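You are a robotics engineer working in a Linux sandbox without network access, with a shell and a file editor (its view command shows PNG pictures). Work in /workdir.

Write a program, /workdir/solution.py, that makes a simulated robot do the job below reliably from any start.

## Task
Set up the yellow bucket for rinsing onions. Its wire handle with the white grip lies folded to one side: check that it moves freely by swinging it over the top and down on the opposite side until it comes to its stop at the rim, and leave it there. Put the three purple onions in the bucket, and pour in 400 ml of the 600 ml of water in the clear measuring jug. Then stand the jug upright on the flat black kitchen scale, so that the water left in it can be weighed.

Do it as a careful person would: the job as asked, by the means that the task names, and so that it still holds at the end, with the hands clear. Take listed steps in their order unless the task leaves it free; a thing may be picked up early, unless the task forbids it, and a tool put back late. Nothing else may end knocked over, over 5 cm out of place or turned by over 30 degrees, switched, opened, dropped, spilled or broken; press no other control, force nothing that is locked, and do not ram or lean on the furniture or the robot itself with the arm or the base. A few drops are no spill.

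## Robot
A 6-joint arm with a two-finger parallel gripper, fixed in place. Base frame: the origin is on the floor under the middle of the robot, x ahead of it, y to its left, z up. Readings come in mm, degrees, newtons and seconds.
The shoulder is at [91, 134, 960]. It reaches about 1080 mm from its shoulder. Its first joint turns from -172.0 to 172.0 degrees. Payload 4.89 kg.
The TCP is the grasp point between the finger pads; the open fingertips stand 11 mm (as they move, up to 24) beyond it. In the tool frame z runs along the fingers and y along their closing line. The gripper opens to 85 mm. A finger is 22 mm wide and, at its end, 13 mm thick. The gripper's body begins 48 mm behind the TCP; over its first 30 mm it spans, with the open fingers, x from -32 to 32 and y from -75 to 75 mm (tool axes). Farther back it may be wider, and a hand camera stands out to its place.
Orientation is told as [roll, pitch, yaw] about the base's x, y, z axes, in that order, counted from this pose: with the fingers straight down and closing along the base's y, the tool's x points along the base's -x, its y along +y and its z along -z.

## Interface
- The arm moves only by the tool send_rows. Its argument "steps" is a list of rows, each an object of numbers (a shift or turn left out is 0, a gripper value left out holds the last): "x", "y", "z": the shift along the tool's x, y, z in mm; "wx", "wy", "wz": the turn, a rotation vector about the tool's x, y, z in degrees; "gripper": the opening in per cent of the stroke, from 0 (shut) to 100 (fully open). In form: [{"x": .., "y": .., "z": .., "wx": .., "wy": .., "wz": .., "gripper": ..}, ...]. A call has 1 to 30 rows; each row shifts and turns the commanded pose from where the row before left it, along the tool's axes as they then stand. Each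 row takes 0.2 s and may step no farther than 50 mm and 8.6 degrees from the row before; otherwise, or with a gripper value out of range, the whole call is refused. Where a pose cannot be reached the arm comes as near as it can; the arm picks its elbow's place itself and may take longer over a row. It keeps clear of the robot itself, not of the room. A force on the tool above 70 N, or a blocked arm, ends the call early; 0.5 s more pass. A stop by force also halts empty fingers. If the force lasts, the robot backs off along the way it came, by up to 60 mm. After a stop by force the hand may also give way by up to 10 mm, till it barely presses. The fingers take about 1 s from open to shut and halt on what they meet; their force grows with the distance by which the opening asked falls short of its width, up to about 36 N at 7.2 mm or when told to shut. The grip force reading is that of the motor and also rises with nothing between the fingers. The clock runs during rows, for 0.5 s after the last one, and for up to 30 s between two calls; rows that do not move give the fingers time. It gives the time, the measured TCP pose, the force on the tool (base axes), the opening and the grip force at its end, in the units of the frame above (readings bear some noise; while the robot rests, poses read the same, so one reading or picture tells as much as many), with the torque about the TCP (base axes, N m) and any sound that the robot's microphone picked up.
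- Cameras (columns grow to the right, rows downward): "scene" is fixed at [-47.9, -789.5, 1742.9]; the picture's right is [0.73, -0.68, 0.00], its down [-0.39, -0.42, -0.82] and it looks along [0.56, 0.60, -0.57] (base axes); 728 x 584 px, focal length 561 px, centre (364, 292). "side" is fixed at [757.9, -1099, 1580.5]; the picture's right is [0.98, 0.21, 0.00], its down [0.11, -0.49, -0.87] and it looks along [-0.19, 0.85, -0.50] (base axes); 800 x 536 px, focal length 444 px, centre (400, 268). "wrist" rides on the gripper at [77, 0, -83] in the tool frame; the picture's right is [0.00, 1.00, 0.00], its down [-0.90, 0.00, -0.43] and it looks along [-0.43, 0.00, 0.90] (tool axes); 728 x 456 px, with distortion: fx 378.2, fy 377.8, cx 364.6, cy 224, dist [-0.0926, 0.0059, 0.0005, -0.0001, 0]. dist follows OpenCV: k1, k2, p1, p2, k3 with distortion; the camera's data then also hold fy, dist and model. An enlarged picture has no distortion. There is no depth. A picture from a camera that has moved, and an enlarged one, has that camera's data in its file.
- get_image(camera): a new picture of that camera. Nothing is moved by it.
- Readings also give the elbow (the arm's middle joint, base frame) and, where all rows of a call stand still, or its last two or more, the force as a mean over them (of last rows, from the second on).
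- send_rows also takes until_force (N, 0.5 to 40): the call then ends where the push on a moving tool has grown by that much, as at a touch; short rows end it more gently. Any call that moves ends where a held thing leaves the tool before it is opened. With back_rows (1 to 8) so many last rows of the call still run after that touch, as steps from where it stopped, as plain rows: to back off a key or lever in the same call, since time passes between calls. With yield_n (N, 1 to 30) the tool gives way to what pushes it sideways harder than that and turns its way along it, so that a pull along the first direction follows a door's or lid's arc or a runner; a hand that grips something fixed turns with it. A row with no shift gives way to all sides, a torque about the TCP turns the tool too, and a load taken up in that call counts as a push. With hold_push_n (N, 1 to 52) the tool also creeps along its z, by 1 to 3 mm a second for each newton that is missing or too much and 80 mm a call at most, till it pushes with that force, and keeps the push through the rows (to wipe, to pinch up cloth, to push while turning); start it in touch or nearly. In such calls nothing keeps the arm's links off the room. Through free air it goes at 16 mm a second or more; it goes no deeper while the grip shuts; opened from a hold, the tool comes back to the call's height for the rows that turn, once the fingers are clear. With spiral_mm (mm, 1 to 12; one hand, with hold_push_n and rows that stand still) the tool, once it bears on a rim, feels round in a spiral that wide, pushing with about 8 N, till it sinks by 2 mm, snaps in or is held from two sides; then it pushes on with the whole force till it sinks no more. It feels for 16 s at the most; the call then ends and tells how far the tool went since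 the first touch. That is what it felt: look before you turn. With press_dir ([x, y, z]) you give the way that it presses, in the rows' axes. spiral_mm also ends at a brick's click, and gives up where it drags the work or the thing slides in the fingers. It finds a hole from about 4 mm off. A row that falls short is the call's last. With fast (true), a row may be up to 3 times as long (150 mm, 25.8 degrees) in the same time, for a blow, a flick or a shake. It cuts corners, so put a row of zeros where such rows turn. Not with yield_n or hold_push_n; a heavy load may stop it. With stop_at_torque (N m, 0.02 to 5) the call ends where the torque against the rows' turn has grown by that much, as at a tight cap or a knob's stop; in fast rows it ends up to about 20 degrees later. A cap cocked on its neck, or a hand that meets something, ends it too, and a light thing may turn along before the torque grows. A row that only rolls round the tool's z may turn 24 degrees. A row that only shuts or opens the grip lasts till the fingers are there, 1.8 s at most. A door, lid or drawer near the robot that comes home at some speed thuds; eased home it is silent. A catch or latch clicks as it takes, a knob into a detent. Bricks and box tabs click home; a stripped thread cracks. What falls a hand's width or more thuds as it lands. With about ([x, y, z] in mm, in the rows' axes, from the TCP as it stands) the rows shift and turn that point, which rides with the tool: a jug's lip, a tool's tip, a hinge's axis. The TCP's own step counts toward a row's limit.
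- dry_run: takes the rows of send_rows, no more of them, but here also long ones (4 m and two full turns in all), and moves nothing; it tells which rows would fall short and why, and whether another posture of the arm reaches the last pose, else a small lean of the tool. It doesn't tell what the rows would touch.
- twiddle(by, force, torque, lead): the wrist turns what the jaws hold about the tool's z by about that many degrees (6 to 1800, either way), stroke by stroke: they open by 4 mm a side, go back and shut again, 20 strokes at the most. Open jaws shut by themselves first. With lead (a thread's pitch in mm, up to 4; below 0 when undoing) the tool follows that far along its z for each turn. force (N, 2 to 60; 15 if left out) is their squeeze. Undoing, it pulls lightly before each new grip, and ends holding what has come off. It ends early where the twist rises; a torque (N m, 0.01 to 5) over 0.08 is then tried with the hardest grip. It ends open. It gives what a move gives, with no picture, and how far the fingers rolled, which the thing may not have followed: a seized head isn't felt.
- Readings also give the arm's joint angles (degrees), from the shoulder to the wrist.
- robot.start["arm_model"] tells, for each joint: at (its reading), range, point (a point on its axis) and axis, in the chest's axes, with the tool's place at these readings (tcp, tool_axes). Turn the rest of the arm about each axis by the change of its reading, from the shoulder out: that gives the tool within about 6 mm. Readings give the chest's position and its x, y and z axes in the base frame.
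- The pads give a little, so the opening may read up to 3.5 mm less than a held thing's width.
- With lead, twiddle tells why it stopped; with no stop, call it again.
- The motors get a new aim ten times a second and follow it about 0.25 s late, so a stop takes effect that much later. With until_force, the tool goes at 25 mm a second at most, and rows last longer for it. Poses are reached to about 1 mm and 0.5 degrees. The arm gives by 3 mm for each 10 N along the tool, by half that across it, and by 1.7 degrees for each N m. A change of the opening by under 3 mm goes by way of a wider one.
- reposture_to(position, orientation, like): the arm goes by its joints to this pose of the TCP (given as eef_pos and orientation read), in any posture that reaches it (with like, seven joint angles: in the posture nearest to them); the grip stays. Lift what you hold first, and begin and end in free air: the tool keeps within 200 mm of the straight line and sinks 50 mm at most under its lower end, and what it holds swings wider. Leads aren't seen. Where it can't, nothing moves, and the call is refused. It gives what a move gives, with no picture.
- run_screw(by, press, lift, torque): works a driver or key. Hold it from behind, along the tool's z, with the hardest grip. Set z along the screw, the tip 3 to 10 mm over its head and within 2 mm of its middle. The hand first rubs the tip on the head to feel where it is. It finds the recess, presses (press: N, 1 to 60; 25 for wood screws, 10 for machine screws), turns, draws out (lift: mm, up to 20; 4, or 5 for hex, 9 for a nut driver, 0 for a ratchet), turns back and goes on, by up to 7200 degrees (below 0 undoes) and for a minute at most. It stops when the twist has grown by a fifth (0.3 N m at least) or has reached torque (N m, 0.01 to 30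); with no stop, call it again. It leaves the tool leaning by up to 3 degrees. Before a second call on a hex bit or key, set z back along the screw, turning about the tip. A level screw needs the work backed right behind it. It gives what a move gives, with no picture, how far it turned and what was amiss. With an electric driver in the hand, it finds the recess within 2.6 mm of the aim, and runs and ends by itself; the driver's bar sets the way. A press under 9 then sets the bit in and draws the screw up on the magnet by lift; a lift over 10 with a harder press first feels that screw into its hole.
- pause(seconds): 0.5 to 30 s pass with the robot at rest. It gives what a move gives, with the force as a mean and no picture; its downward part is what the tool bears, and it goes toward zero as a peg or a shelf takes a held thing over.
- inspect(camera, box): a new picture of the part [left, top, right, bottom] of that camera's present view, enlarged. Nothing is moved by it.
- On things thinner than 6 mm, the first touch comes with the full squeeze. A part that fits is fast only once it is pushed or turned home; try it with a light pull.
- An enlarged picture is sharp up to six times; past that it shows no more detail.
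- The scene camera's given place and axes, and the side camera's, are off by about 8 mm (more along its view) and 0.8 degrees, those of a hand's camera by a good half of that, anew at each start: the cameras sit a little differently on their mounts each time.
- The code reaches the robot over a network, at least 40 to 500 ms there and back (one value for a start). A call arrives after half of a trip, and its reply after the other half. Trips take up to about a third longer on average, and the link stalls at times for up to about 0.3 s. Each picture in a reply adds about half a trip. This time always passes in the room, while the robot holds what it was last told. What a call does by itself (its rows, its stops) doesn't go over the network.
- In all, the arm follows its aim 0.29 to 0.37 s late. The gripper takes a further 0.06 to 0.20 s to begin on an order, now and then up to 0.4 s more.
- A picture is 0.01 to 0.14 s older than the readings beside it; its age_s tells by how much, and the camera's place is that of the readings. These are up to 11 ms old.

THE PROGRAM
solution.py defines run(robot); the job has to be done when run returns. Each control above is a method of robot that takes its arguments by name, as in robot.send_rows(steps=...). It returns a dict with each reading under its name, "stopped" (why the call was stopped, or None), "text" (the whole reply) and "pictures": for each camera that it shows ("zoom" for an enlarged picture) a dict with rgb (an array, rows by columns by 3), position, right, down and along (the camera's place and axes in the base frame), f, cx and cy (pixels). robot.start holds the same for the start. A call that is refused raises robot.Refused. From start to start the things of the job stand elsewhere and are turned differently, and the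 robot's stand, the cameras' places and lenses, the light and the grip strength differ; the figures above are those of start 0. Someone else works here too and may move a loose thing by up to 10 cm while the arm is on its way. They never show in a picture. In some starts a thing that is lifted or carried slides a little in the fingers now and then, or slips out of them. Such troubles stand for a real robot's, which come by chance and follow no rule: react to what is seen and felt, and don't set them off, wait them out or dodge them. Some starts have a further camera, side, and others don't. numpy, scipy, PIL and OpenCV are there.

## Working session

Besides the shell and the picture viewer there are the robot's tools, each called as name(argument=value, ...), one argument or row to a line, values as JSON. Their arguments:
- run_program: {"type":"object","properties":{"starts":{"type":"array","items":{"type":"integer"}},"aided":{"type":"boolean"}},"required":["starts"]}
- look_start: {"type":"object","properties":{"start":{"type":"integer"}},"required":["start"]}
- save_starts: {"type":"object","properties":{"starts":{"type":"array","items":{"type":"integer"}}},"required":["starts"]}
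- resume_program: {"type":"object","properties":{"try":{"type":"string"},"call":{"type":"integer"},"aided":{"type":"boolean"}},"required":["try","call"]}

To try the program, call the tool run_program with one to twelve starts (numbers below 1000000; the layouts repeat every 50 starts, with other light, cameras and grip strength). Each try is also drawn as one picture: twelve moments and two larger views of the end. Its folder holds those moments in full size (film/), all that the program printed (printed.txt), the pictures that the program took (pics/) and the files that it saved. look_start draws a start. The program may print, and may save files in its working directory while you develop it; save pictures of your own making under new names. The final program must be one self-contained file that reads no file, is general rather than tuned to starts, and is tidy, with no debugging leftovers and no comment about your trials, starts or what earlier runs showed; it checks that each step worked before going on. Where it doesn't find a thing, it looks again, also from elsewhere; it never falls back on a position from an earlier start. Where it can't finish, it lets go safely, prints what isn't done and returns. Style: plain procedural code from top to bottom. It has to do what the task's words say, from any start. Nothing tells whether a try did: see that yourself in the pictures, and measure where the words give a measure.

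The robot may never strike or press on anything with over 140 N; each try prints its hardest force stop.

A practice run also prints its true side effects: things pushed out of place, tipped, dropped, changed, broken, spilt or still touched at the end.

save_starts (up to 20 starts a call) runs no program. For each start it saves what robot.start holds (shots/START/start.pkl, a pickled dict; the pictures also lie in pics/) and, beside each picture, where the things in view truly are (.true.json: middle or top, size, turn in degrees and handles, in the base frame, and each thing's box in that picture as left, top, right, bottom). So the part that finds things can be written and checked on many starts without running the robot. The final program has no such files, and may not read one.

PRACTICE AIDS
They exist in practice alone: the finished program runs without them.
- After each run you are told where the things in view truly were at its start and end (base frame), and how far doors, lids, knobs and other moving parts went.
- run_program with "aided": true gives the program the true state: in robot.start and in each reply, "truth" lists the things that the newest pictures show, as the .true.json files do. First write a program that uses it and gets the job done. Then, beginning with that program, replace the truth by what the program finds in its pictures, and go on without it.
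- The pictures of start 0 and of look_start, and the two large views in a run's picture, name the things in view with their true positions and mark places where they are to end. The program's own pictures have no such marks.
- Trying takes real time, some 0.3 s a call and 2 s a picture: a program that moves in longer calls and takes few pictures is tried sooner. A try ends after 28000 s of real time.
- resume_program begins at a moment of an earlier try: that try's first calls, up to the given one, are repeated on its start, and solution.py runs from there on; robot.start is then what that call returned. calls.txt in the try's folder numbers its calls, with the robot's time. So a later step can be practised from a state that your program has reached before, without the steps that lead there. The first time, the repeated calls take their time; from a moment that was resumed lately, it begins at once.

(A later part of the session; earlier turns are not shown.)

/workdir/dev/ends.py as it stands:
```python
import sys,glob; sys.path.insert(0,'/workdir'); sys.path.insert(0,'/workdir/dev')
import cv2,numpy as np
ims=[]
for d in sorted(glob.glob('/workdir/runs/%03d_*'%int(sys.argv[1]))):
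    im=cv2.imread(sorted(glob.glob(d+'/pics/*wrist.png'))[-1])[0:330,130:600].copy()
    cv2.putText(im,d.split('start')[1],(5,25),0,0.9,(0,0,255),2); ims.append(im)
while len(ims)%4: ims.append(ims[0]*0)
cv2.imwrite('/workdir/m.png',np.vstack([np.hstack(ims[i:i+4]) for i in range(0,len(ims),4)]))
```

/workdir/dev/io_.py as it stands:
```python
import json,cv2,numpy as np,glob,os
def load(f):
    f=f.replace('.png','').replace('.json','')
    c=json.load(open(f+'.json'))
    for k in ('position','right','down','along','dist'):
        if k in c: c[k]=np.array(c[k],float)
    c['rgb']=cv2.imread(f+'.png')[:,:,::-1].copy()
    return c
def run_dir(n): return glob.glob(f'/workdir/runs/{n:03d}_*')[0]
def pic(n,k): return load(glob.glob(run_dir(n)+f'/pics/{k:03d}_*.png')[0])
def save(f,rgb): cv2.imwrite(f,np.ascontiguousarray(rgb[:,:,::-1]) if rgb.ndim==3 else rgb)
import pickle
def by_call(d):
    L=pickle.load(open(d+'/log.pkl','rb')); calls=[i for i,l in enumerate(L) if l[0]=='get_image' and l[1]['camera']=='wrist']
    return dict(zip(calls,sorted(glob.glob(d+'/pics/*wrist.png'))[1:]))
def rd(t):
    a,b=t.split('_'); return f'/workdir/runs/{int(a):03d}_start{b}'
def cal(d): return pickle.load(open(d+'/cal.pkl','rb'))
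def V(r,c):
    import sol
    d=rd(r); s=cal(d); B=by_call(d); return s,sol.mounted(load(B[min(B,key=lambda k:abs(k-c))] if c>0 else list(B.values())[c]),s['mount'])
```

run_program(
  starts=[552,557,561,565,569,574,577,581,586,590,594,598],
)

```text
start 552: the program ran to its end; ended at 496 s after 162 calls; force stops 0; side effects: none; picture: runs/059_start552/film.png
truly, at the start (base frame, mm): bucket handle middle [758.0, 147.0, 1138.0], turned to -93.0 degrees (shut 93.0, open -93.0); red onion middle [529.0, -136.0, 932.0], turned 55.0 degrees; bucket middle [638.0, 203.0, 1032.0], turned -115.0 degrees; red onion middle [745.0, -86.0, 931.0], turned -36.0 degrees; red onion middle [845.0, -186.0, 926.0], turned 162.0 degrees; measuring jug middle [571.0, -300.0, 972.0], turned 99.0 degrees; kitchen scale pan top [662.0, -500.0, 918.0], turned -90.0 degrees
truly, at the end (base frame, mm): bucket handle middle [516.0, 266.0, 1138.0], turned to 93.0 degrees (shut 93.0, open -93.0); red onion middle [630.0, 195.0, 936.0], turned 76.0 degrees; bucket middle [636.0, 209.0, 1032.0], turned -116.0 degrees; red onion middle [710.0, 198.0, 926.0], turned -178.0 degrees; red onion middle [632.0, 274.0, 930.0], turned 85.0 degrees; measuring jug middle [650.0, -483.0, 990.0], turned 135.0 degrees; kitchen scale pan top [662.0, -500.0, 918.0], turned -90.0 degrees; kitchen scale middle [644.0, -500.0, 909.0], turned -90.0 degrees; large sizing ring middle [860.0, -564.0, 949.0], turned 0.0 degrees; small sizing ring middle [705.0, -659.0, 936.0], turned 0.0 degrees; kitchen scale tare button middle [558.0, -555.0, 919.0], slid to -0.0 (shut 0.0, open 2.0); marker pen middle [874.0, -400.0, 909.0], turned -82.0 degrees; lid middle [1024.0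, -470.0, 996.0], turned -90.0 degrees; onion middle [866.0, -724.0, 941.0], turned 0.0 degrees; onion middle [932.0, -680.0, 944.0], turned 0.0 degrees; sample box middle [1024.0, -470.0, 949.0], turned -90.0 degrees
truly, parts that move: bucket handle turns from 93 (shut) to -93 (open) degrees: -93 at the start, -93 to 93 on the way, 93 at the end; kitchen scale tare button slides from 0 (shut) to 2 (open) mm: -0 at the start, -0 to -0 on the way, -0 at the end; spray bottle trigger turns from 0 (shut) to 20 (open) degrees: -0 at the start, -0 to -0 on the way, -0 at the end; left packing bench drawer slides from 0 (shut) to 415 (open) mm: 0 at the start, 0 to 0 on the way, 0 at the end
The job is done; 396 ml were poured.

start 557: the program ran to its end; ended at 466 s after 161 calls; force stops 0; side effects: none; picture: runs/059_start557/film.png
truly, at the start (base frame, mm): bucket handle middle [680.0, 37.0, 1138.0], turned to -93.0 degrees (shut 93.0, open -93.0); red onion middle [568.0, -21.0, 932.0], turned -1.0 degrees; bucket middle [680.0, 170.0, 1032.0], turned -180.0 degrees; red onion middle [712.0, -23.0, 931.0], turned 126.0 degrees; red onion middle [850.0, -150.0, 926.0], turned -76.0 degrees; measuring jug middle [624.0, -269.0, 972.0], turned 87.0 degrees; kitchen scale pan top [662.0, -550.0, 918.0], turned -90.0 degrees
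truly, at the end (base frame, mm): bucket handle middle [684.0, 303.0, 1138.0], turned to 93.0 degrees (shut 93.0, open -93.0); red onion middle [683.0, 131.0, 936.0], turned 0.0 degrees; bucket middle [683.0, 170.0, 1032.0], turned 179.0 degrees; red onion middle [665.0, 192.0, 935.0], turned 173.0 degrees; red onion middle [622.0, 155.0, 930.0], turned -25.0 degrees; measuring jug middle [647.0, -532.0, 990.0], turned 128.0 degrees; kitchen scale pan top [662.0, -550.0, 918.0], turned -90.0 degrees; kitchen scale middle [644.0, -550.0, 909.0], turned -90.0 degrees; large sizing ring middle [860.0, -614.0, 949.0], turned 0.0 degrees; small sizing ring middle [705.0, -709.0, 936.0], turned 0.0 degrees; kitchen scale tare button middle [558.0, -605.0, 919.0], slid to -0.0 (shut 0.0, open 2.0); marker pen middle [874.0, -450.0, 909.0], turned -82.0 degrees; lid middle [1024.0, -520.0, 996.0], turned -90.0 degrees; onion middle [866.0, -774.0, 941.0], turned 0.0 degrees; onion middle [932.0, -730.0, 944.0], turned 0.0 degrees; sample box middle [1024.0, -520.0, 949.0], turned -90.0 degrees
truly, parts that move: bucket handle turns from 93 (shut) to -93 (open) degrees: -93 at the start, -93 to 93 on the way, 93 at the end; kitchen scale tare button slides from 0 (shut) to 2 (open) mm: -0 at the start, -0 to -0 on the way, -0 at the end; spray bottle trigger turns from 0 (shut) to 20 (open) degrees: -0 at the start, -0 to -0 on the way, -0 at the end; left packing bench drawer slides from 0 (shut) to 415 (open) mm: 0 at the start, 0 to 0 on the way, 0 at the end
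The job is done; 401 ml were poured.

start 561: the program ran to its end; ended at 462 s after 168 calls; force stops 0; side effects: none; picture: runs/059_start561/film.png
truly, at the start (base frame, mm): bucket handle middle [567.0, 373.0, 1138.0], turned to -93.0 degrees (shut 93.0, open -93.0); red onion middle [674.0, -61.0, 932.0], turned -57.0 degrees; bucket middle [594.0, 243.0, 1032.0], turned 12.0 degrees; red onion middle [455.0, -156.0, 931.0], turned -3.0 degrees; red onion middle [778.0, -174.0, 926.0], turned 18.0 degrees; measuring jug middle [592.0, -342.0, 972.0], turned 160.0 degrees; kitchen scale pan top [562.0, -550.0, 918.0], turned -90.0 degrees
truly, at the end (base frame, mm): bucket handle middle [625.0, 111.0, 1138.0], turned to 93.0 degrees (shut 93.0, open -93.0); red onion middle [617.0, 252.0, 936.0], turned -40.0 degrees; bucket middle [597.0, 241.0, 1032.0], turned 12.0 degrees; red onion middle [550.0, 258.0, 935.0], turned 62.0 degrees; red onion middle [584.0, 166.0, 930.0], turned -3.0 degrees; measuring jug middle [550.0, -531.0, 990.0], turned 128.0 degrees; kitchen scale pan top [562.0, -550.0, 918.0], turned -90.0 degrees; large sizing ring middle [760.0, -614.0, 949.0], turned 0.0 degrees; kitchen scale middle [544.0, -550.0, 909.0], turned -90.0 degrees; small sizing ring middle [605.0, -709.0, 936.0], turned 0.0 degrees; kitchen scale tare button middle [458.0, -605.0, 919.0], slid to -0.0 (shut 0.0, open 2.0); marker pen middle [774.0, -450.0, 909.0], turned -82.0 degrees; lid middle [924.0, -520.0, 996.0], turned -90.0 degrees; onion middle [766.0, -774.0, 941.0], turned 0.0 degrees; onion middle [832.0, -730.0, 944.0], turned 0.0 degrees; sample box middle [924.0, -520.0, 949.0], turned -90.0 degrees
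truly, parts that move: bucket handle turns from 93 (shut) to -93 (open) degrees: -93 at the start, -93 to 93 on the way, 93 at the end; spray bottle trigger turns from 0 (shut) to 20 (open) degrees: -0 at the start, -0 to -0 on the way, -0 at the end; kitchen scale tare button slides from 0 (shut) to 2 (open) mm: -0 at the start, -0 to -0 on the way, -0 at the end; left packing bench drawer slides from 0 (shut) to 415 (open) mm: 0 at the start, 0 to 0 on the way, 0 at the end; right packing bench drawer slides from 0 (shut) to 415 (open) mm: 0 at the start, 0 to 0 on the way, 0 at the end
The job is done; 402 ml were poured.

start 565: the program ran to its end; ended at 498 s after 162 calls; force stops 0; side effects: none; picture: runs/059_start565/film.png
truly, at the start (base frame, mm): bucket handle middle [714.0, 265.0, 1138.0], turned to -93.0 degrees (shut 93.0, open -93.0); red onion middle [436.0, -179.0, 932.0], turned 44.0 degrees; bucket middle [581.0, 271.0, 1032.0], turned -92.0 degrees; red onion middle [532.0, -3.0, 931.0], turned 115.0 degrees; red onion middle [903.0, -61.0, 926.0], turned 69.0 degrees; measuring jug middle [601.0, -330.0, 972.0], turned 33.0 degrees; kitchen scale pan top [562.0, -550.0, 918.0], turned -90.0 degrees
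truly, at the end (base frame, mm): bucket handle middle [450.0, 281.0, 1138.0], turned to 93.0 degrees (shut 93.0, open -93.0); red onion middle [572.0, 254.0, 936.0], turned 100.0 degrees; bucket middle [583.0, 275.0, 1032.0], turned -92.0 degrees; red onion middle [642.0, 265.0, 934.0], turned 152.0 degrees; red onion middle [617.0, 343.0, 929.0], turned -101.0 degrees; measuring jug middle [555.0, -535.0, 990.0], turned 135.0 degrees; kitchen scale pan top [562.0, -550.0, 918.0], turned -90.0 degrees; large sizing ring middle [760.0, -614.0, 949.0], turned 0.0 degrees; kitchen scale middle [544.0, -550.0, 909.0], turned -90.0 degrees; small sizing ring middle [605.0, -709.0, 936.0], turned 0.0 degrees; kitchen scale tare button middle [458.0, -605.0, 919.0], slid to -0.0 (shut 0.0, open 2.0); marker pen middle [774.0, -450.0, 909.0], turned -82.0 degrees; lid middle [924.0, -520.0, 996.0], turned -90.0 degrees; onion middle [766.0, -774.0, 941.0], turned 0.0 degrees; onion middle [832.0, -730.0, 944.0], turned 0.0 degrees; sample box middle [924.0, -520.0, 949.0], turned -90.0 degrees
truly, parts that move: bucket handle turns from 93 (shut) to -93 (open) degrees: -93 at the start, -93 to 93 on the way, 93 at the end; spray bottle trigger turns from 0 (shut) to 20 (open) degrees: -0 at the start, -0 to -0 on the way, -0 at the end; kitchen scale tare button slides from 0 (shut) to 2 (open) mm: -0 at the start, -0 to -0 on the way, -0 at the end; left packing bench drawer slides from 0 (shut) to 415 (open) mm: 0 at the start, 0 to 0 on the way, 0 at the end; right packing bench drawer slides from 0 (shut) to 415 (open) mm: 0 at the start, 0 to 0 on the way, 0 at the end
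The job is done; 398 ml were poured.

start 569: the program ran to its end; ended at 540 s after 199 calls; force stops 0; side effects: none; picture: runs/059_start569/film.png
truly, at the start (base frame, mm): bucket handle middle [585.0, 18.0, 1138.0], turned to -93.0 degrees (shut 93.0, open -93.0); red onion middle [572.0, -209.0, 932.0], turned 150.0 degrees; bucket middle [561.0, 148.0, 1032.0], turned -170.0 degrees; red onion middle [701.0, -186.0, 931.0], turned -171.0 degrees; red onion middle [766.0, -342.0, 926.0], turned 65.0 degrees; measuring jug middle [520.0, -367.0, 972.0], turned 76.0 degrees; kitchen scale pan top [612.0, -600.0, 918.0], turned -90.0 degrees
truly, at the end (base frame, mm): bucket handle middle [550.0, 300.0, 1138.0], turned to 93.0 degrees (shut 93.0, open -93.0); red onion middle [536.0, 139.0, 936.0], turned 155.0 degrees; bucket middle [567.0, 169.0, 1032.0], turned -173.0 degrees; red onion middle [594.0, 180.0, 929.0], turned 21.0 degrees; red onion middle [601.0, 102.0, 929.0], turned -72.0 degrees; measuring jug middle [600.0, -581.0, 990.0], turned 125.0 degrees; kitchen scale pan top [612.0, -600.0, 918.0], turned -90.0 degrees; kitchen scale middle [594.0, -600.0, 909.0], turned -90.0 degrees; large sizing ring middle [810.0, -664.0, 949.0], turned 0.0 degrees; small sizing ring middle [655.0, -759.0, 936.0], turned 0.0 degrees; kitchen scale tare button middle [508.0, -655.0, 919.0], slid to -0.0 (shut 0.0, open 2.0); marker pen middle [824.0, -500.0, 909.0], turned -82.0 degrees; lid middle [974.0, -570.0, 996.0], turned -90.0 degrees; onion middle [816.0, -824.0, 941.0], turned 0.0 degrees; onion middle [882.0, -780.0, 944.0], turned 0.0 degrees; sample box middle [974.0, -570.0, 949.0], turned -90.0 degrees
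truly, parts that move: bucket handle turns from 93 (shut) to -93 (open) degrees: -93 at the start, -93 to 93 on the way, 93 at the end; spray bottle trigger turns from 0 (shut) to 20 (open) degrees: -0 at the start, -0 to -0 on the way, -0 at the end; kitchen scale tare button slides from 0 (shut) to 2 (open) mm: -0 at the start, -0 to -0 on the way, -0 at the end; left packing bench drawer slides from 0 (shut) to 415 (open) mm: 0 at the start, 0 to 0 on the way, 0 at the end; right packing bench drawer slides from 0 (shut) to 415 (open) mm: 0 at the start, 0 to 0 on the way, 0 at the end
The job is done; 393 ml were poured.

start 574: the program ran to its end; ended at 503 s after 186 calls; force stops 0; side effects: none; picture: runs/059_start574/film.png
truly, at the start (base frame, mm): bucket handle middle [611.0, 381.0, 1138.0], turned to -93.0 degrees (shut 93.0, open -93.0); red onion middle [637.0, -4.0, 932.0], turned -22.0 degrees; bucket middle [642.0, 252.0, 1032.0], turned 13.0 degrees; red onion middle [655.0, -138.0, 931.0], turned 2.0 degrees; red onion middle [829.0, -114.0, 926.0], turned -110.0 degrees; measuring jug middle [734.0, -286.0, 972.0], turned -28.0 degrees; kitchen scale pan top [662.0, -500.0, 918.0], turned -90.0 degrees
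truly, at the end (base frame, mm): bucket handle middle [677.0, 122.0, 1138.0], turned to 93.0 degrees (shut 93.0, open -93.0); red onion middle [599.0, 261.0, 936.0], turned 41.0 degrees; bucket middle [646.0, 251.0, 1032.0], turned 13.0 degrees; red onion middle [673.0, 258.0, 934.0], turned 25.0 degrees; red onion middle [634.0, 259.0, 972.0], turned -94.0 degrees; measuring jug middle [645.0, -489.0, 990.0], turned 138.0 degrees; kitchen scale pan top [662.0, -500.0, 918.0], turned -90.0 degrees; kitchen scale middle [644.0, -500.0, 909.0], turned -90.0 degrees; large sizing ring middle [860.0, -564.0, 949.0], turned 0.0 degrees; small sizing ring middle [705.0, -659.0, 936.0], turned 0.0 degrees; kitchen scale tare button middle [558.0, -555.0, 919.0], slid to -0.0 (shut 0.0, open 2.0); marker pen middle [874.0, -400.0, 909.0], turned -82.0 degrees; lid middle [1024.0, -470.0, 996.0], turned -90.0 degrees; onion middle [866.0, -724.0, 941.0], turned 0.0 degrees; onion middle [932.0, -680.0, 944.0], turned 0.0 degrees; sample box middle [1024.0, -470.0, 949.0], turned -90.0 degrees
truly, parts that move: bucket handle turns from 93 (shut) to -93 (open) degrees: -93 at the start, -93 to 93 on the way, 93 at the end; kitchen scale tare button slides from 0 (shut) to 2 (open) mm: -0 at the start, -0 to -0 on the way, -0 at the end; spray bottle trigger turns from 0 (shut) to 20 (open) degrees: -0 at the start, -0 to -0 on the way, -0 at the end
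The job is done; 393 ml were poured.

start 577: the program ran to its end; ended at 551 s after 186 calls; force stops 0; side effects: none; picture: runs/059_start577/film.png
truly, at the start (base frame, mm): bucket handle middle [710.0, 126.0, 1138.0], turned to -93.0 degrees (shut 93.0, open -93.0); red onion middle [509.0, -86.0, 932.0], turned -48.0 degrees; bucket middle [578.0, 135.0, 1032.0], turned -94.0 degrees; red onion middle [662.0, -160.0, 931.0], turned 13.0 degrees; red onion middle [798.0, -140.0, 926.0], turned 1.0 degrees; measuring jug middle [661.0, -278.0, 972.0], turned -1.0 degrees; kitchen scale pan top [612.0, -550.0, 918.0], turned -90.0 degrees
truly, at the end (base frame, mm): bucket handle middle [442.0, 147.0, 1138.0], turned to 93.0 degrees (shut 93.0, open -93.0); red onion middle [590.0, 126.0, 936.0], turned -21.0 degrees; bucket middle [574.0, 138.0, 1032.0], turned -94.0 degrees; red onion middle [531.0, 104.0, 934.0], turned -2.0 degrees; red onion middle [559.0, 203.0, 928.0], turned -25.0 degrees; measuring jug middle [600.0, -537.0, 990.0], turned 137.0 degrees; kitchen scale pan top [612.0, -550.0, 918.0], turned -90.0 degrees; kitchen scale middle [594.0, -550.0, 909.0], turned -90.0 degrees; large sizing ring middle [810.0, -614.0, 949.0], turned 0.0 degrees; small sizing ring middle [655.0, -709.0, 936.0], turned 0.0 degrees; kitchen scale tare button middle [508.0, -605.0, 919.0], slid to -0.0 (shut 0.0, open 2.0); marker pen middle [824.0, -450.0, 909.0], turned -82.0 degrees; lid middle [974.0, -520.0, 996.0], turned -90.0 degrees; onion middle [816.0, -774.0, 941.0], turned 0.0 degrees; onion middle [882.0, -730.0, 944.0], turned 0.0 degrees; sample box middle [974.0, -520.0, 949.0], turned -90.0 degrees
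truly, parts that move: bucket handle turns from 93 (shut) to -93 (open) degrees: -93 at the start, -93 to 93 on the way, 93 at the end; spray bottle trigger turns from 0 (shut) to 20 (open) degrees: -0 at the start, -0 to -0 on the way, -0 at the end; kitchen scale tare button slides from 0 (shut) to 2 (open) mm: -0 at the start, -0 to -0 on the way, -0 at the end; left packing bench drawer slides from 0 (shut) to 415 (open) mm: 0 at the start, 0 to 0 on the way, 0 at the end; right packing bench drawer slides from 0 (shut) to 415 (open) mm: 0 at the start, 0 to 0 on the way, 0 at the end
The job is done; 402 ml were poured.

start 581: the program ran to its end; ended at 502 s after 162 calls; force stops 0; side effects: none; picture: runs/059_start581/film.png
truly, at the start (base frame, mm): bucket handle middle [786.0, 205.0, 1138.0], turned to -93.0 degrees (shut 93.0, open -93.0); red onion middle [554.0, -113.0, 932.0], turned 147.0 degrees; bucket middle [654.0, 195.0, 1032.0], turned -86.0 degrees; red onion middle [825.0, -246.0, 931.0], turned 8.0 degrees; red onion middle [931.0, -99.0, 926.0], turned -152.0 degrees; measuring jug middle [579.0, -301.0, 972.0], turned -171.0 degrees; kitchen scale pan top [612.0, -600.0, 918.0], turned -90.0 degrees
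truly, at the end (base frame, mm): bucket handle middle [518.0, 190.0, 1138.0], turned to 93.0 degrees (shut 93.0, open -93.0); red onion middle [659.0, 201.0, 936.0], turned 178.0 degrees; bucket middle [650.0, 199.0, 1032.0], turned -86.0 degrees; red onion middle [652.0, 265.0, 934.0], turned 33.0 degrees; red onion middle [592.0, 231.0, 930.0], turned -108.0 degrees; measuring jug middle [595.0, -583.0, 990.0], turned 132.0 degrees; kitchen scale pan top [612.0, -600.0, 918.0], turned -90.0 degrees; kitchen scale middle [594.0, -600.0, 909.0], turned -90.0 degrees; large sizing ring middle [810.0, -664.0, 949.0], turned 0.0 degrees; small sizing ring middle [655.0, -759.0, 936.0], turned 0.0 degrees; kitchen scale tare button middle [508.0, -655.0, 919.0], slid to -0.0 (shut 0.0, open 2.0); marker pen middle [824.0, -500.0, 909.0], turned -82.0 degrees; lid middle [974.0, -570.0, 996.0], turned -90.0 degrees; onion middle [816.0, -824.0, 941.0], turned 0.0 degrees; onion middle [882.0, -780.0, 944.0], turned 0.0 degrees; sample box middle [974.0, -570.0, 949.0], turned -90.0 degrees
truly, parts that move: bucket handle turns from 93 (shut) to -93 (open) degrees: -93 at the start, -93 to 93 on the way, 93 at the end; spray bottle trigger turns from 0 (shut) to 20 (open) degrees: -0 at the start, -0 to -0 on the way, -0 at the end; left packing bench drawer slides from 0 (shut) to 415 (open) mm: 0 at the start, 0 to 0 on the way, 0 at the end; kitchen scale tare button slides from 0 (shut) to 2 (open) mm: -0 at the start, -0 to -0 on the way, -0 at the end; right packing bench drawer slides from 0 (shut) to 415 (open) mm: 0 at the start, 0 to 0 on the way, 0 at the end
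The job is done; 404 ml were poured.

start 586: the program ran to its end; ended at 478 s after 169 calls; force stops 0; side effects: none; picture: runs/059_start586/film.png
truly, at the start (base frame, mm): bucket handle middle [703.0, 330.0, 1138.0], turned to -93.0 degrees (shut 93.0, open -93.0); red onion middle [480.0, -31.0, 932.0], turned -62.0 degrees; bucket middle [580.0, 280.0, 1032.0], turned -68.0 degrees; red onion middle [738.0, -42.0, 931.0], turned -169.0 degrees; red onion middle [808.0, -256.0, 926.0], turned -111.0 degrees; measuring jug middle [659.0, -230.0, 972.0], turned 123.0 degrees; kitchen scale pan top [612.0, -500.0, 918.0], turned -90.0 degrees
truly, at the end (base frame, mm): bucket handle middle [448.0, 232.0, 1138.0], turned to 93.0 degrees (shut 93.0, open -93.0); red onion middle [582.0, 289.0, 936.0], turned -30.0 degrees; bucket middle [572.0, 280.0, 1032.0], turned -69.0 degrees; red onion middle [523.0, 304.0, 935.0], turned -54.0 degrees; red onion middle [521.0, 245.0, 930.0], turned -52.0 degrees; measuring jug middle [599.0, -487.0, 990.0], turned 132.0 degrees; kitchen scale pan top [612.0, -500.0, 918.0], turned -90.0 degrees; large sizing ring middle [810.0, -564.0, 949.0], turned 0.0 degrees; kitchen scale middle [594.0, -500.0, 909.0], turned -90.0 degrees; small sizing ring middle [655.0, -659.0, 936.0], turned 0.0 degrees; kitchen scale tare button middle [508.0, -555.0, 919.0], slid to -0.0 (shut 0.0, open 2.0); marker pen middle [824.0, -400.0, 909.0], turned -82.0 degrees; lid middle [974.0, -470.0, 996.0], turned -90.0 degrees; onion middle [816.0, -724.0, 941.0], turned 0.0 degrees; onion middle [882.0, -680.0, 944.0], turned 0.0 degrees; sample box middle [974.0, -470.0, 949.0], turned -90.0 degrees
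truly, parts that move: bucket handle turns from 93 (shut) to -93 (open) degrees: -93 at the start, -93 to 93 on the way, 93 at the end; kitchen scale tare button slides from 0 (shut) to 2 (open) mm: -0 at the start, -0 to -0 on the way, -0 at the end; spray bottle trigger turns from 0 (shut) to 20 (open) degrees: -0 at the start, -0 to -0 on the way, -0 at the end; left packing bench drawer slides from 0 (shut) to 415 (open) mm: 0 at the start, 0 to 0 on the way, 0 at the end
The job is done; 399 ml were poured.

start 590: the program ran to its end; ended at 482 s after 176 calls; force stops 0; side effects: none; picture: runs/059_start590/film.png
truly, at the start (base frame, mm): bucket handle middle [570.0, 376.0, 1138.0], turned to -93.0 degrees (shut 93.0, open -93.0); red onion middle [576.0, -121.0, 932.0], turned 2.0 degrees; bucket middle [574.0, 243.0, 1032.0], turned 2.0 degrees; red onion middle [637.0, -6.0, 931.0], turned 53.0 degrees; red onion middle [775.0, -95.0, 926.0], turned -174.0 degrees; measuring jug middle [575.0, -312.0, 972.0], turned 2.0 degrees; kitchen scale pan top [612.0, -500.0, 918.0], turned -90.0 degrees
truly, at the end (base frame, mm): bucket handle middle [583.0, 106.0, 1138.0], turned to 93.0 degrees (shut 93.0, open -93.0); red onion middle [580.0, 248.0, 936.0], turned 3.0 degrees; bucket middle [578.0, 239.0, 1032.0], turned 2.0 degrees; red onion middle [586.0, 318.0, 934.0], turned 167.0 degrees; red onion middle [504.0, 216.0, 931.0], turned 58.0 degrees; measuring jug middle [598.0, -484.0, 990.0], turned 137.0 degrees; kitchen scale pan top [612.0, -500.0, 918.0], turned -90.0 degrees; large sizing ring middle [810.0, -564.0, 949.0], turned 0.0 degrees; kitchen scale middle [594.0, -500.0, 909.0], turned -90.0 degrees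; small sizing ring middle [655.0, -659.0, 936.0], turned 0.0 degrees; kitchen scale tare button middle [508.0, -555.0, 919.0], slid to -0.0 (shut 0.0, open 2.0); marker pen middle [824.0, -400.0, 909.0], turned -82.0 degrees; lid middle [974.0, -470.0, 996.0], turned -90.0 degrees; onion middle [816.0, -724.0, 941.0], turned 0.0 degrees; onion middle [882.0, -680.0, 944.0], turned 0.0 degrees; sample box middle [974.0, -470.0, 949.0], turned -90.0 degrees
truly, parts that move: bucket handle turns from 93 (shut) to -93 (open) degrees: -93 at the start, -93 to 93 on the way, 93 at the end; kitchen scale tare button slides from 0 (shut) to 2 (open) mm: -0 at the start, -0 to -0 on the way, -0 at the end; spray bottle trigger turns from 0 (shut) to 20 (open) degrees: -0 at the start, -0 to -0 on the way, -0 at the end; left packing bench drawer slides from 0 (shut) to 415 (open) mm: 0 at the start, 0 to 0 on the way, 0 at the end; right packing bench drawer slides from 0 (shut) to 415 (open) mm: 0 at the start, 0 to 0 on the way, 0 at the end
The job is done; 403 ml were poured.

start 594: the program ran to its end; ended at 453 s after 162 calls; force stops 0; side effects: none; picture: runs/059_start594/film.png
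truly, at the start (base frame, mm): bucket handle middle [776.0, 297.0, 1138.0], turned to -93.0 degrees (shut 93.0, open -93.0); red onion middle [573.0, -120.0, 932.0], turned -125.0 degrees; bucket middle [651.0, 253.0, 1032.0], turned -71.0 degrees; red onion middle [780.0, -232.0, 931.0], turned -167.0 degrees; red onion middle [878.0, -334.0, 926.0], turned -7.0 degrees; measuring jug middle [548.0, -285.0, 972.0], turned 88.0 degrees; kitchen scale pan top [662.0, -550.0, 918.0], turned -90.0 degrees
truly, at the end (base frame, mm): bucket handle middle [519.0, 214.0, 1138.0], turned to 93.0 degrees (shut 93.0, open -93.0); red onion middle [660.0, 251.0, 936.0], turned -89.0 degrees; bucket middle [645.0, 256.0, 1032.0], turned -72.0 degrees; red onion middle [670.0, 317.0, 929.0], turned 134.0 degrees; red onion middle [610.0, 324.0, 929.0], turned 64.0 degrees; measuring jug middle [649.0, -534.0, 990.0], turned 132.0 degrees; kitchen scale pan top [662.0, -550.0, 918.0], turned -90.0 degrees; kitchen scale middle [644.0, -550.0, 909.0], turned -90.0 degrees; large sizing ring middle [860.0, -614.0, 949.0], turned 0.0 degrees; small sizing ring middle [705.0, -709.0, 936.0], turned 0.0 degrees; kitchen scale tare button middle [558.0, -605.0, 919.0], slid to -0.0 (shut 0.0, open 2.0); marker pen middle [874.0, -450.0, 909.0], turned -82.0 degrees; lid middle [1024.0, -520.0, 996.0], turned -90.0 degrees; onion middle [866.0, -774.0, 941.0], turned 0.0 degrees; onion middle [932.0, -730.0, 944.0], turned 0.0 degrees; sample box middle [1024.0, -520.0, 949.0], turned -90.0 degrees
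truly, parts that move: bucket handle turns from 93 (shut) to -93 (open) degrees: -93 at the start, -93 to 93 on the way, 93 at the end; kitchen scale tare button slides from 0 (shut) to 2 (open) mm: -0 at the start, -0 to -0 on the way, -0 at the end; spray bottle trigger turns from 0 (shut) to 20 (open) degrees: -0 at the start, -0 to -0 on the way, -0 at the end; left packing bench drawer slides from 0 (shut) to 415 (open) mm: 0 at the start, 0 to 0 on the way, 0 at the end; right packing bench drawer slides from 0 (shut) to 415 (open) mm: 0 at the start, 0 to 0 on the way, 0 at the end
The job is done; 394 ml were poured.

start 598: the program ran to its end; ended at 593 s after 178 calls; force stops 0; side effects: none; picture: runs/059_start598/film.png
truly, at the start (base frame, mm): bucket handle middle [467.0, 114.0, 1138.0], turned to -93.0 degrees (shut 93.0, open -93.0); red onion middle [573.0, -122.0, 932.0], turned 43.0 degrees; bucket middle [600.0, 117.0, 1032.0], turned 91.0 degrees; red onion middle [788.0, -118.0, 931.0], turned -54.0 degrees; red onion middle [970.0, -3.0, 926.0], turned -9.0 degrees; measuring jug middle [655.0, -295.0, 972.0], turned 39.0 degrees; kitchen scale pan top [662.0, -550.0, 918.0], turned -90.0 degrees
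truly, at the end (base frame, mm): bucket handle middle [732.0, 129.0, 1138.0], turned to 93.0 degrees (shut 93.0, open -93.0); red onion middle [571.0, 157.0, 936.0], turned 103.0 degrees; bucket middle [599.0, 128.0, 1032.0], turned 91.0 degrees; red onion middle [653.0, 78.0, 927.0], turned 78.0 degrees; red onion middle [661.0, 137.0, 932.0], turned -6.0 degrees; measuring jug middle [649.0, -534.0, 990.0], turned 133.0 degrees; kitchen scale pan top [662.0, -550.0, 918.0], turned -90.0 degrees; kitchen scale middle [644.0, -550.0, 909.0], turned -90.0 degrees; large sizing ring middle [860.0, -614.0, 949.0], turned 0.0 degrees; small sizing ring middle [705.0, -709.0, 936.0], turned 0.0 degrees; kitchen scale tare button middle [558.0, -605.0, 919.0], slid to -0.0 (shut 0.0, open 2.0); marker pen middle [874.0, -450.0, 909.0], turned -82.0 degrees; lid middle [1024.0, -520.0, 996.0], turned -90.0 degrees; onion middle [866.0, -774.0, 941.0], turned 0.0 degrees; onion middle [932.0, -730.0, 944.0], turned 0.0 degrees; sample box middle [1024.0, -520.0, 949.0], turned -90.0 degrees
truly, parts that move: bucket handle turns from 93 (shut) to -93 (open) degrees: -93 at the start, -93 to 93 on the way, 93 at the end; kitchen scale tare button slides from 0 (shut) to 2 (open) mm: -0 at the start, -0 to -0 on the way, -0 at the end; spray bottle trigger turns from 0 (shut) to 20 (open) degrees: -0 at the start, -0 to -0 on the way, -0 at the end; left packing bench drawer slides from 0 (shut) to 415 (open) mm: 0 at the start, 0 to 0 on the way, 0 at the end
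The job is done; 400 ml were poured.
```

```bash
cd /workdir; python3 dev/ends.py 59
```

```text
(no output)
```

View /workdir/m.png

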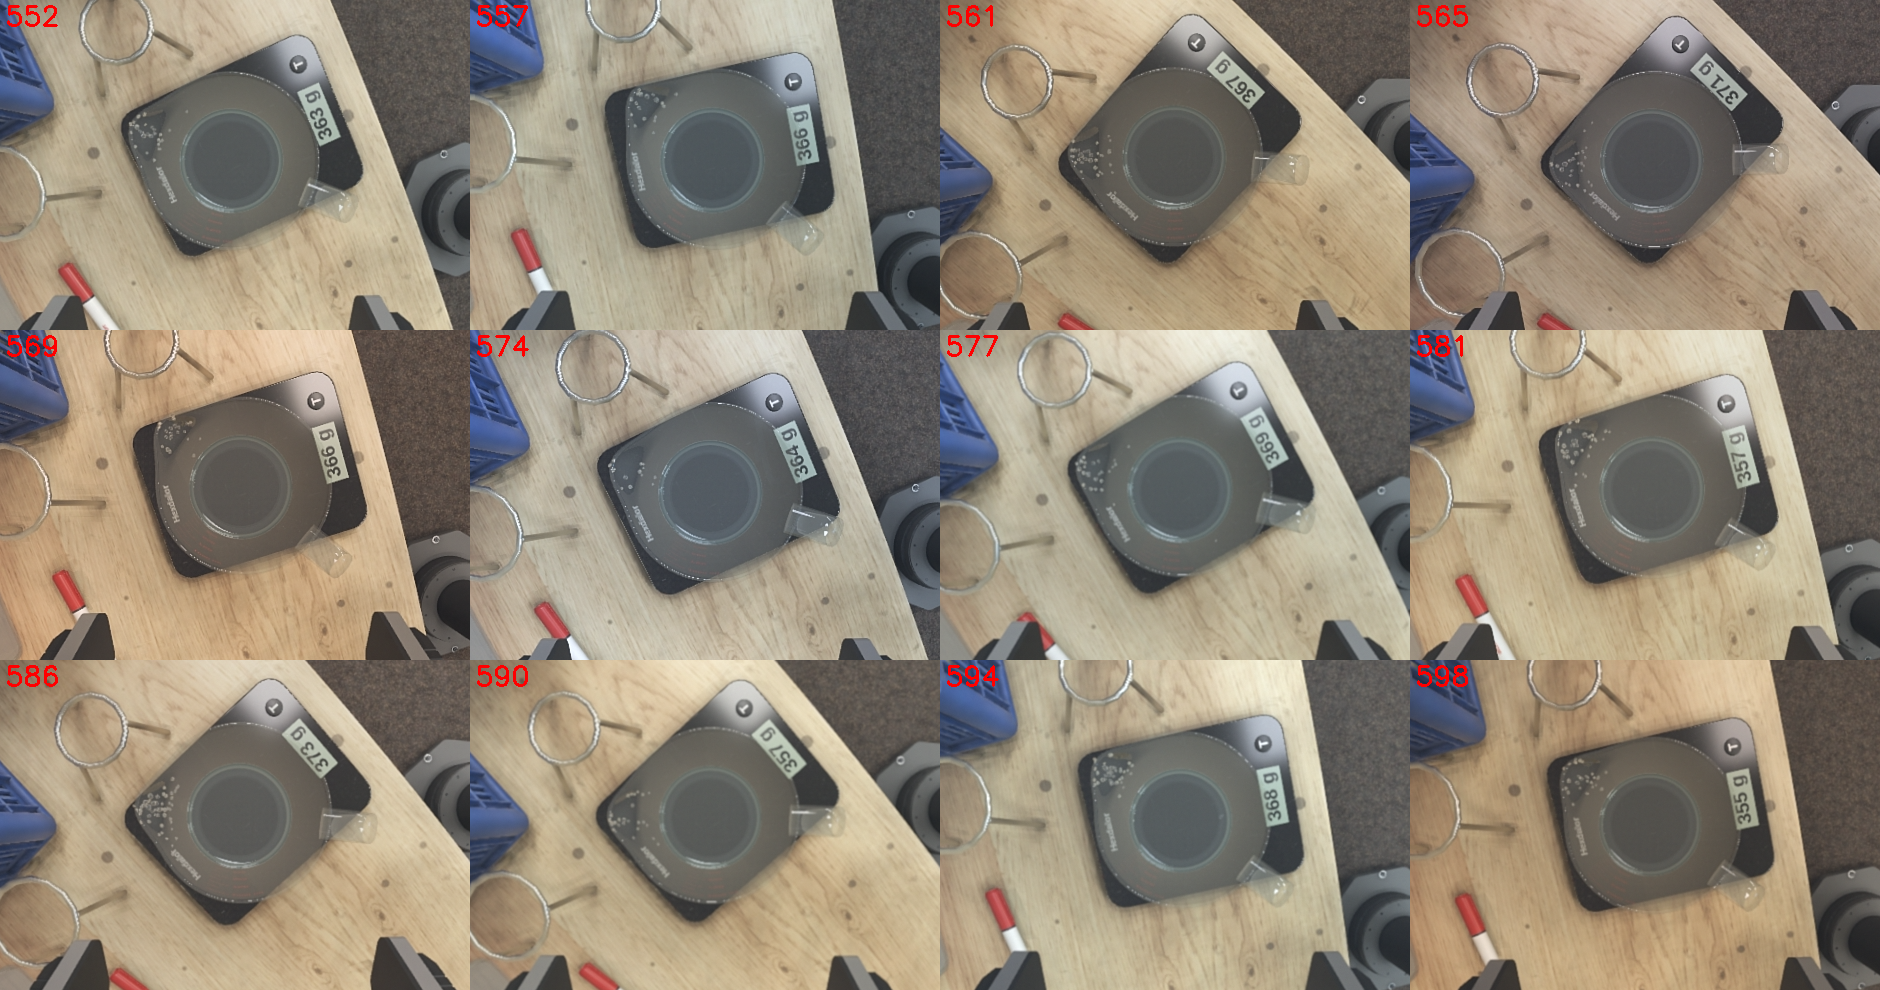

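```bash
cd /workdir; ls runs/059_start569; head -5 runs/059_start569/calls.txt; for d in runs/059_* runs/053_*; do echo $d $(wc -l < $d/calls.txt) pics $(ls $d/pics/*wrist.png | wc -l) thud $(grep -ci thud $d/calls.txt) left $(grep -ci "left the\|leaves\|slipp" $d/calls.txt); done; cat dev/v.py
```

```text
calls.txt
film
film.png
pics
printed.txt
solution.py
1 2.6 s send_rows
2 3.8 s pause
3 3.9 s get_image
4 7.7 s send_rows
5 8.9 s pause
runs/059_start552 162 pics 33 thud 0 left 0
runs/059_start557 161 pics 33 thud 0 left 0
runs/059_start561 168 pics 35 thud 0 left 0
runs/059_start565 162 pics 33 thud 0 left 0
runs/059_start569 199 pics 42 thud 0 left 0
runs/059_start574 186 pics 38 thud 0 left 0
runs/059_start577 186 pics 38 thud 0 left 0
runs/059_start581 162 pics 33 thud 0 left 0
runs/059_start586 169 pics 35 thud 0 left 0
runs/059_start590 176 pics 35 thud 0 left 0
runs/059_start594 162 pics 34 thud 0 left 0
runs/059_start598 178 pics 35 thud 0 left 0
runs/053_start501 163 pics 33 thud 0 left 0
runs/053_start506 194 pics 38 thud 0 left 0
runs/053_start510 172 pics 36 thud 0 left 0
runs/053_start513 219 pics 46 thud 0 left 0
runs/053_start517 161 pics 33 thud 0 left 0
runs/053_start523 152 pics 31 thud 0 left 0
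runs/053_start528 163 pics 33 thud 0 left 0
runs/053_start530 170 pics 33 thud 0 left 0
runs/053_start534 169 pics 33 thud 0 left 0
runs/053_start539 168 pics 33 thud 0 left 0
runs/053_start542 172 pics 36 thud 0 left 0
runs/053_start545 163 pics 33 thud 0 left 0
import sys; sys.path.insert(0,'/workdir/dev'); sys.path.insert(0,'/workdir')
import os
if os.path.exists("/workdir/m.png"): os.remove("/workdir/m.png")
import io_,mont
fs=[]
for a in sys.argv[3:]:
    r,cs=a.split(':'); B=io_.by_call(io_.rd(r)); fs+=[B[min(B,key=lambda k:abs(k-int(c)))] if int(c)>0 else list(B.values())[int(c)] for c in cs.split(',')]
mont.mont(fs,'/workdir/m.png',int(sys.argv[1]),int(sys.argv[2]))
```

```bash
cd /workdir; cut -c1-140 runs/059_start569/calls.txt | sed -n 1,200p | awk 'NR%1==0' | cut -c1-90 | head -200 | column -c 200 | head -110
```

```text
bash: column: command not found
```

```bash
cd /workdir; cat > dev/allpics.py <<'E'
import sys,glob,cv2,numpy as np
rows=[]
for name in sys.argv[2:]:
    fs=[f for f in sorted(glob.glob(f'/workdir/runs/{name}/pics/*wrist.png'))][7:]
    ims=[]
    for f in fs:
        im=cv2.resize(cv2.imread(f),(200,125),interpolation=cv2.INTER_AREA)
        cv2.putText(im,name[-3:]+':'+f.split('/')[-1][:3],(2,14),0,0.5,(0,0,255),1); ims.append(im)
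    while len(ims)%10: ims.append(ims[0]*0)
    rows+=[np.hstack(ims[i:i+10]) for i in range(0,len(ims),10)]
cv2.imwrite(sys.argv[1],np.vstack(rows))
E
python3 dev/allpics.py m0.png 059_start569 059_start574 059_start577; python3 dev/allpics.py m1.png 059_start590 059_start598 059_start586 059_start561
```

```text
(no output)
```

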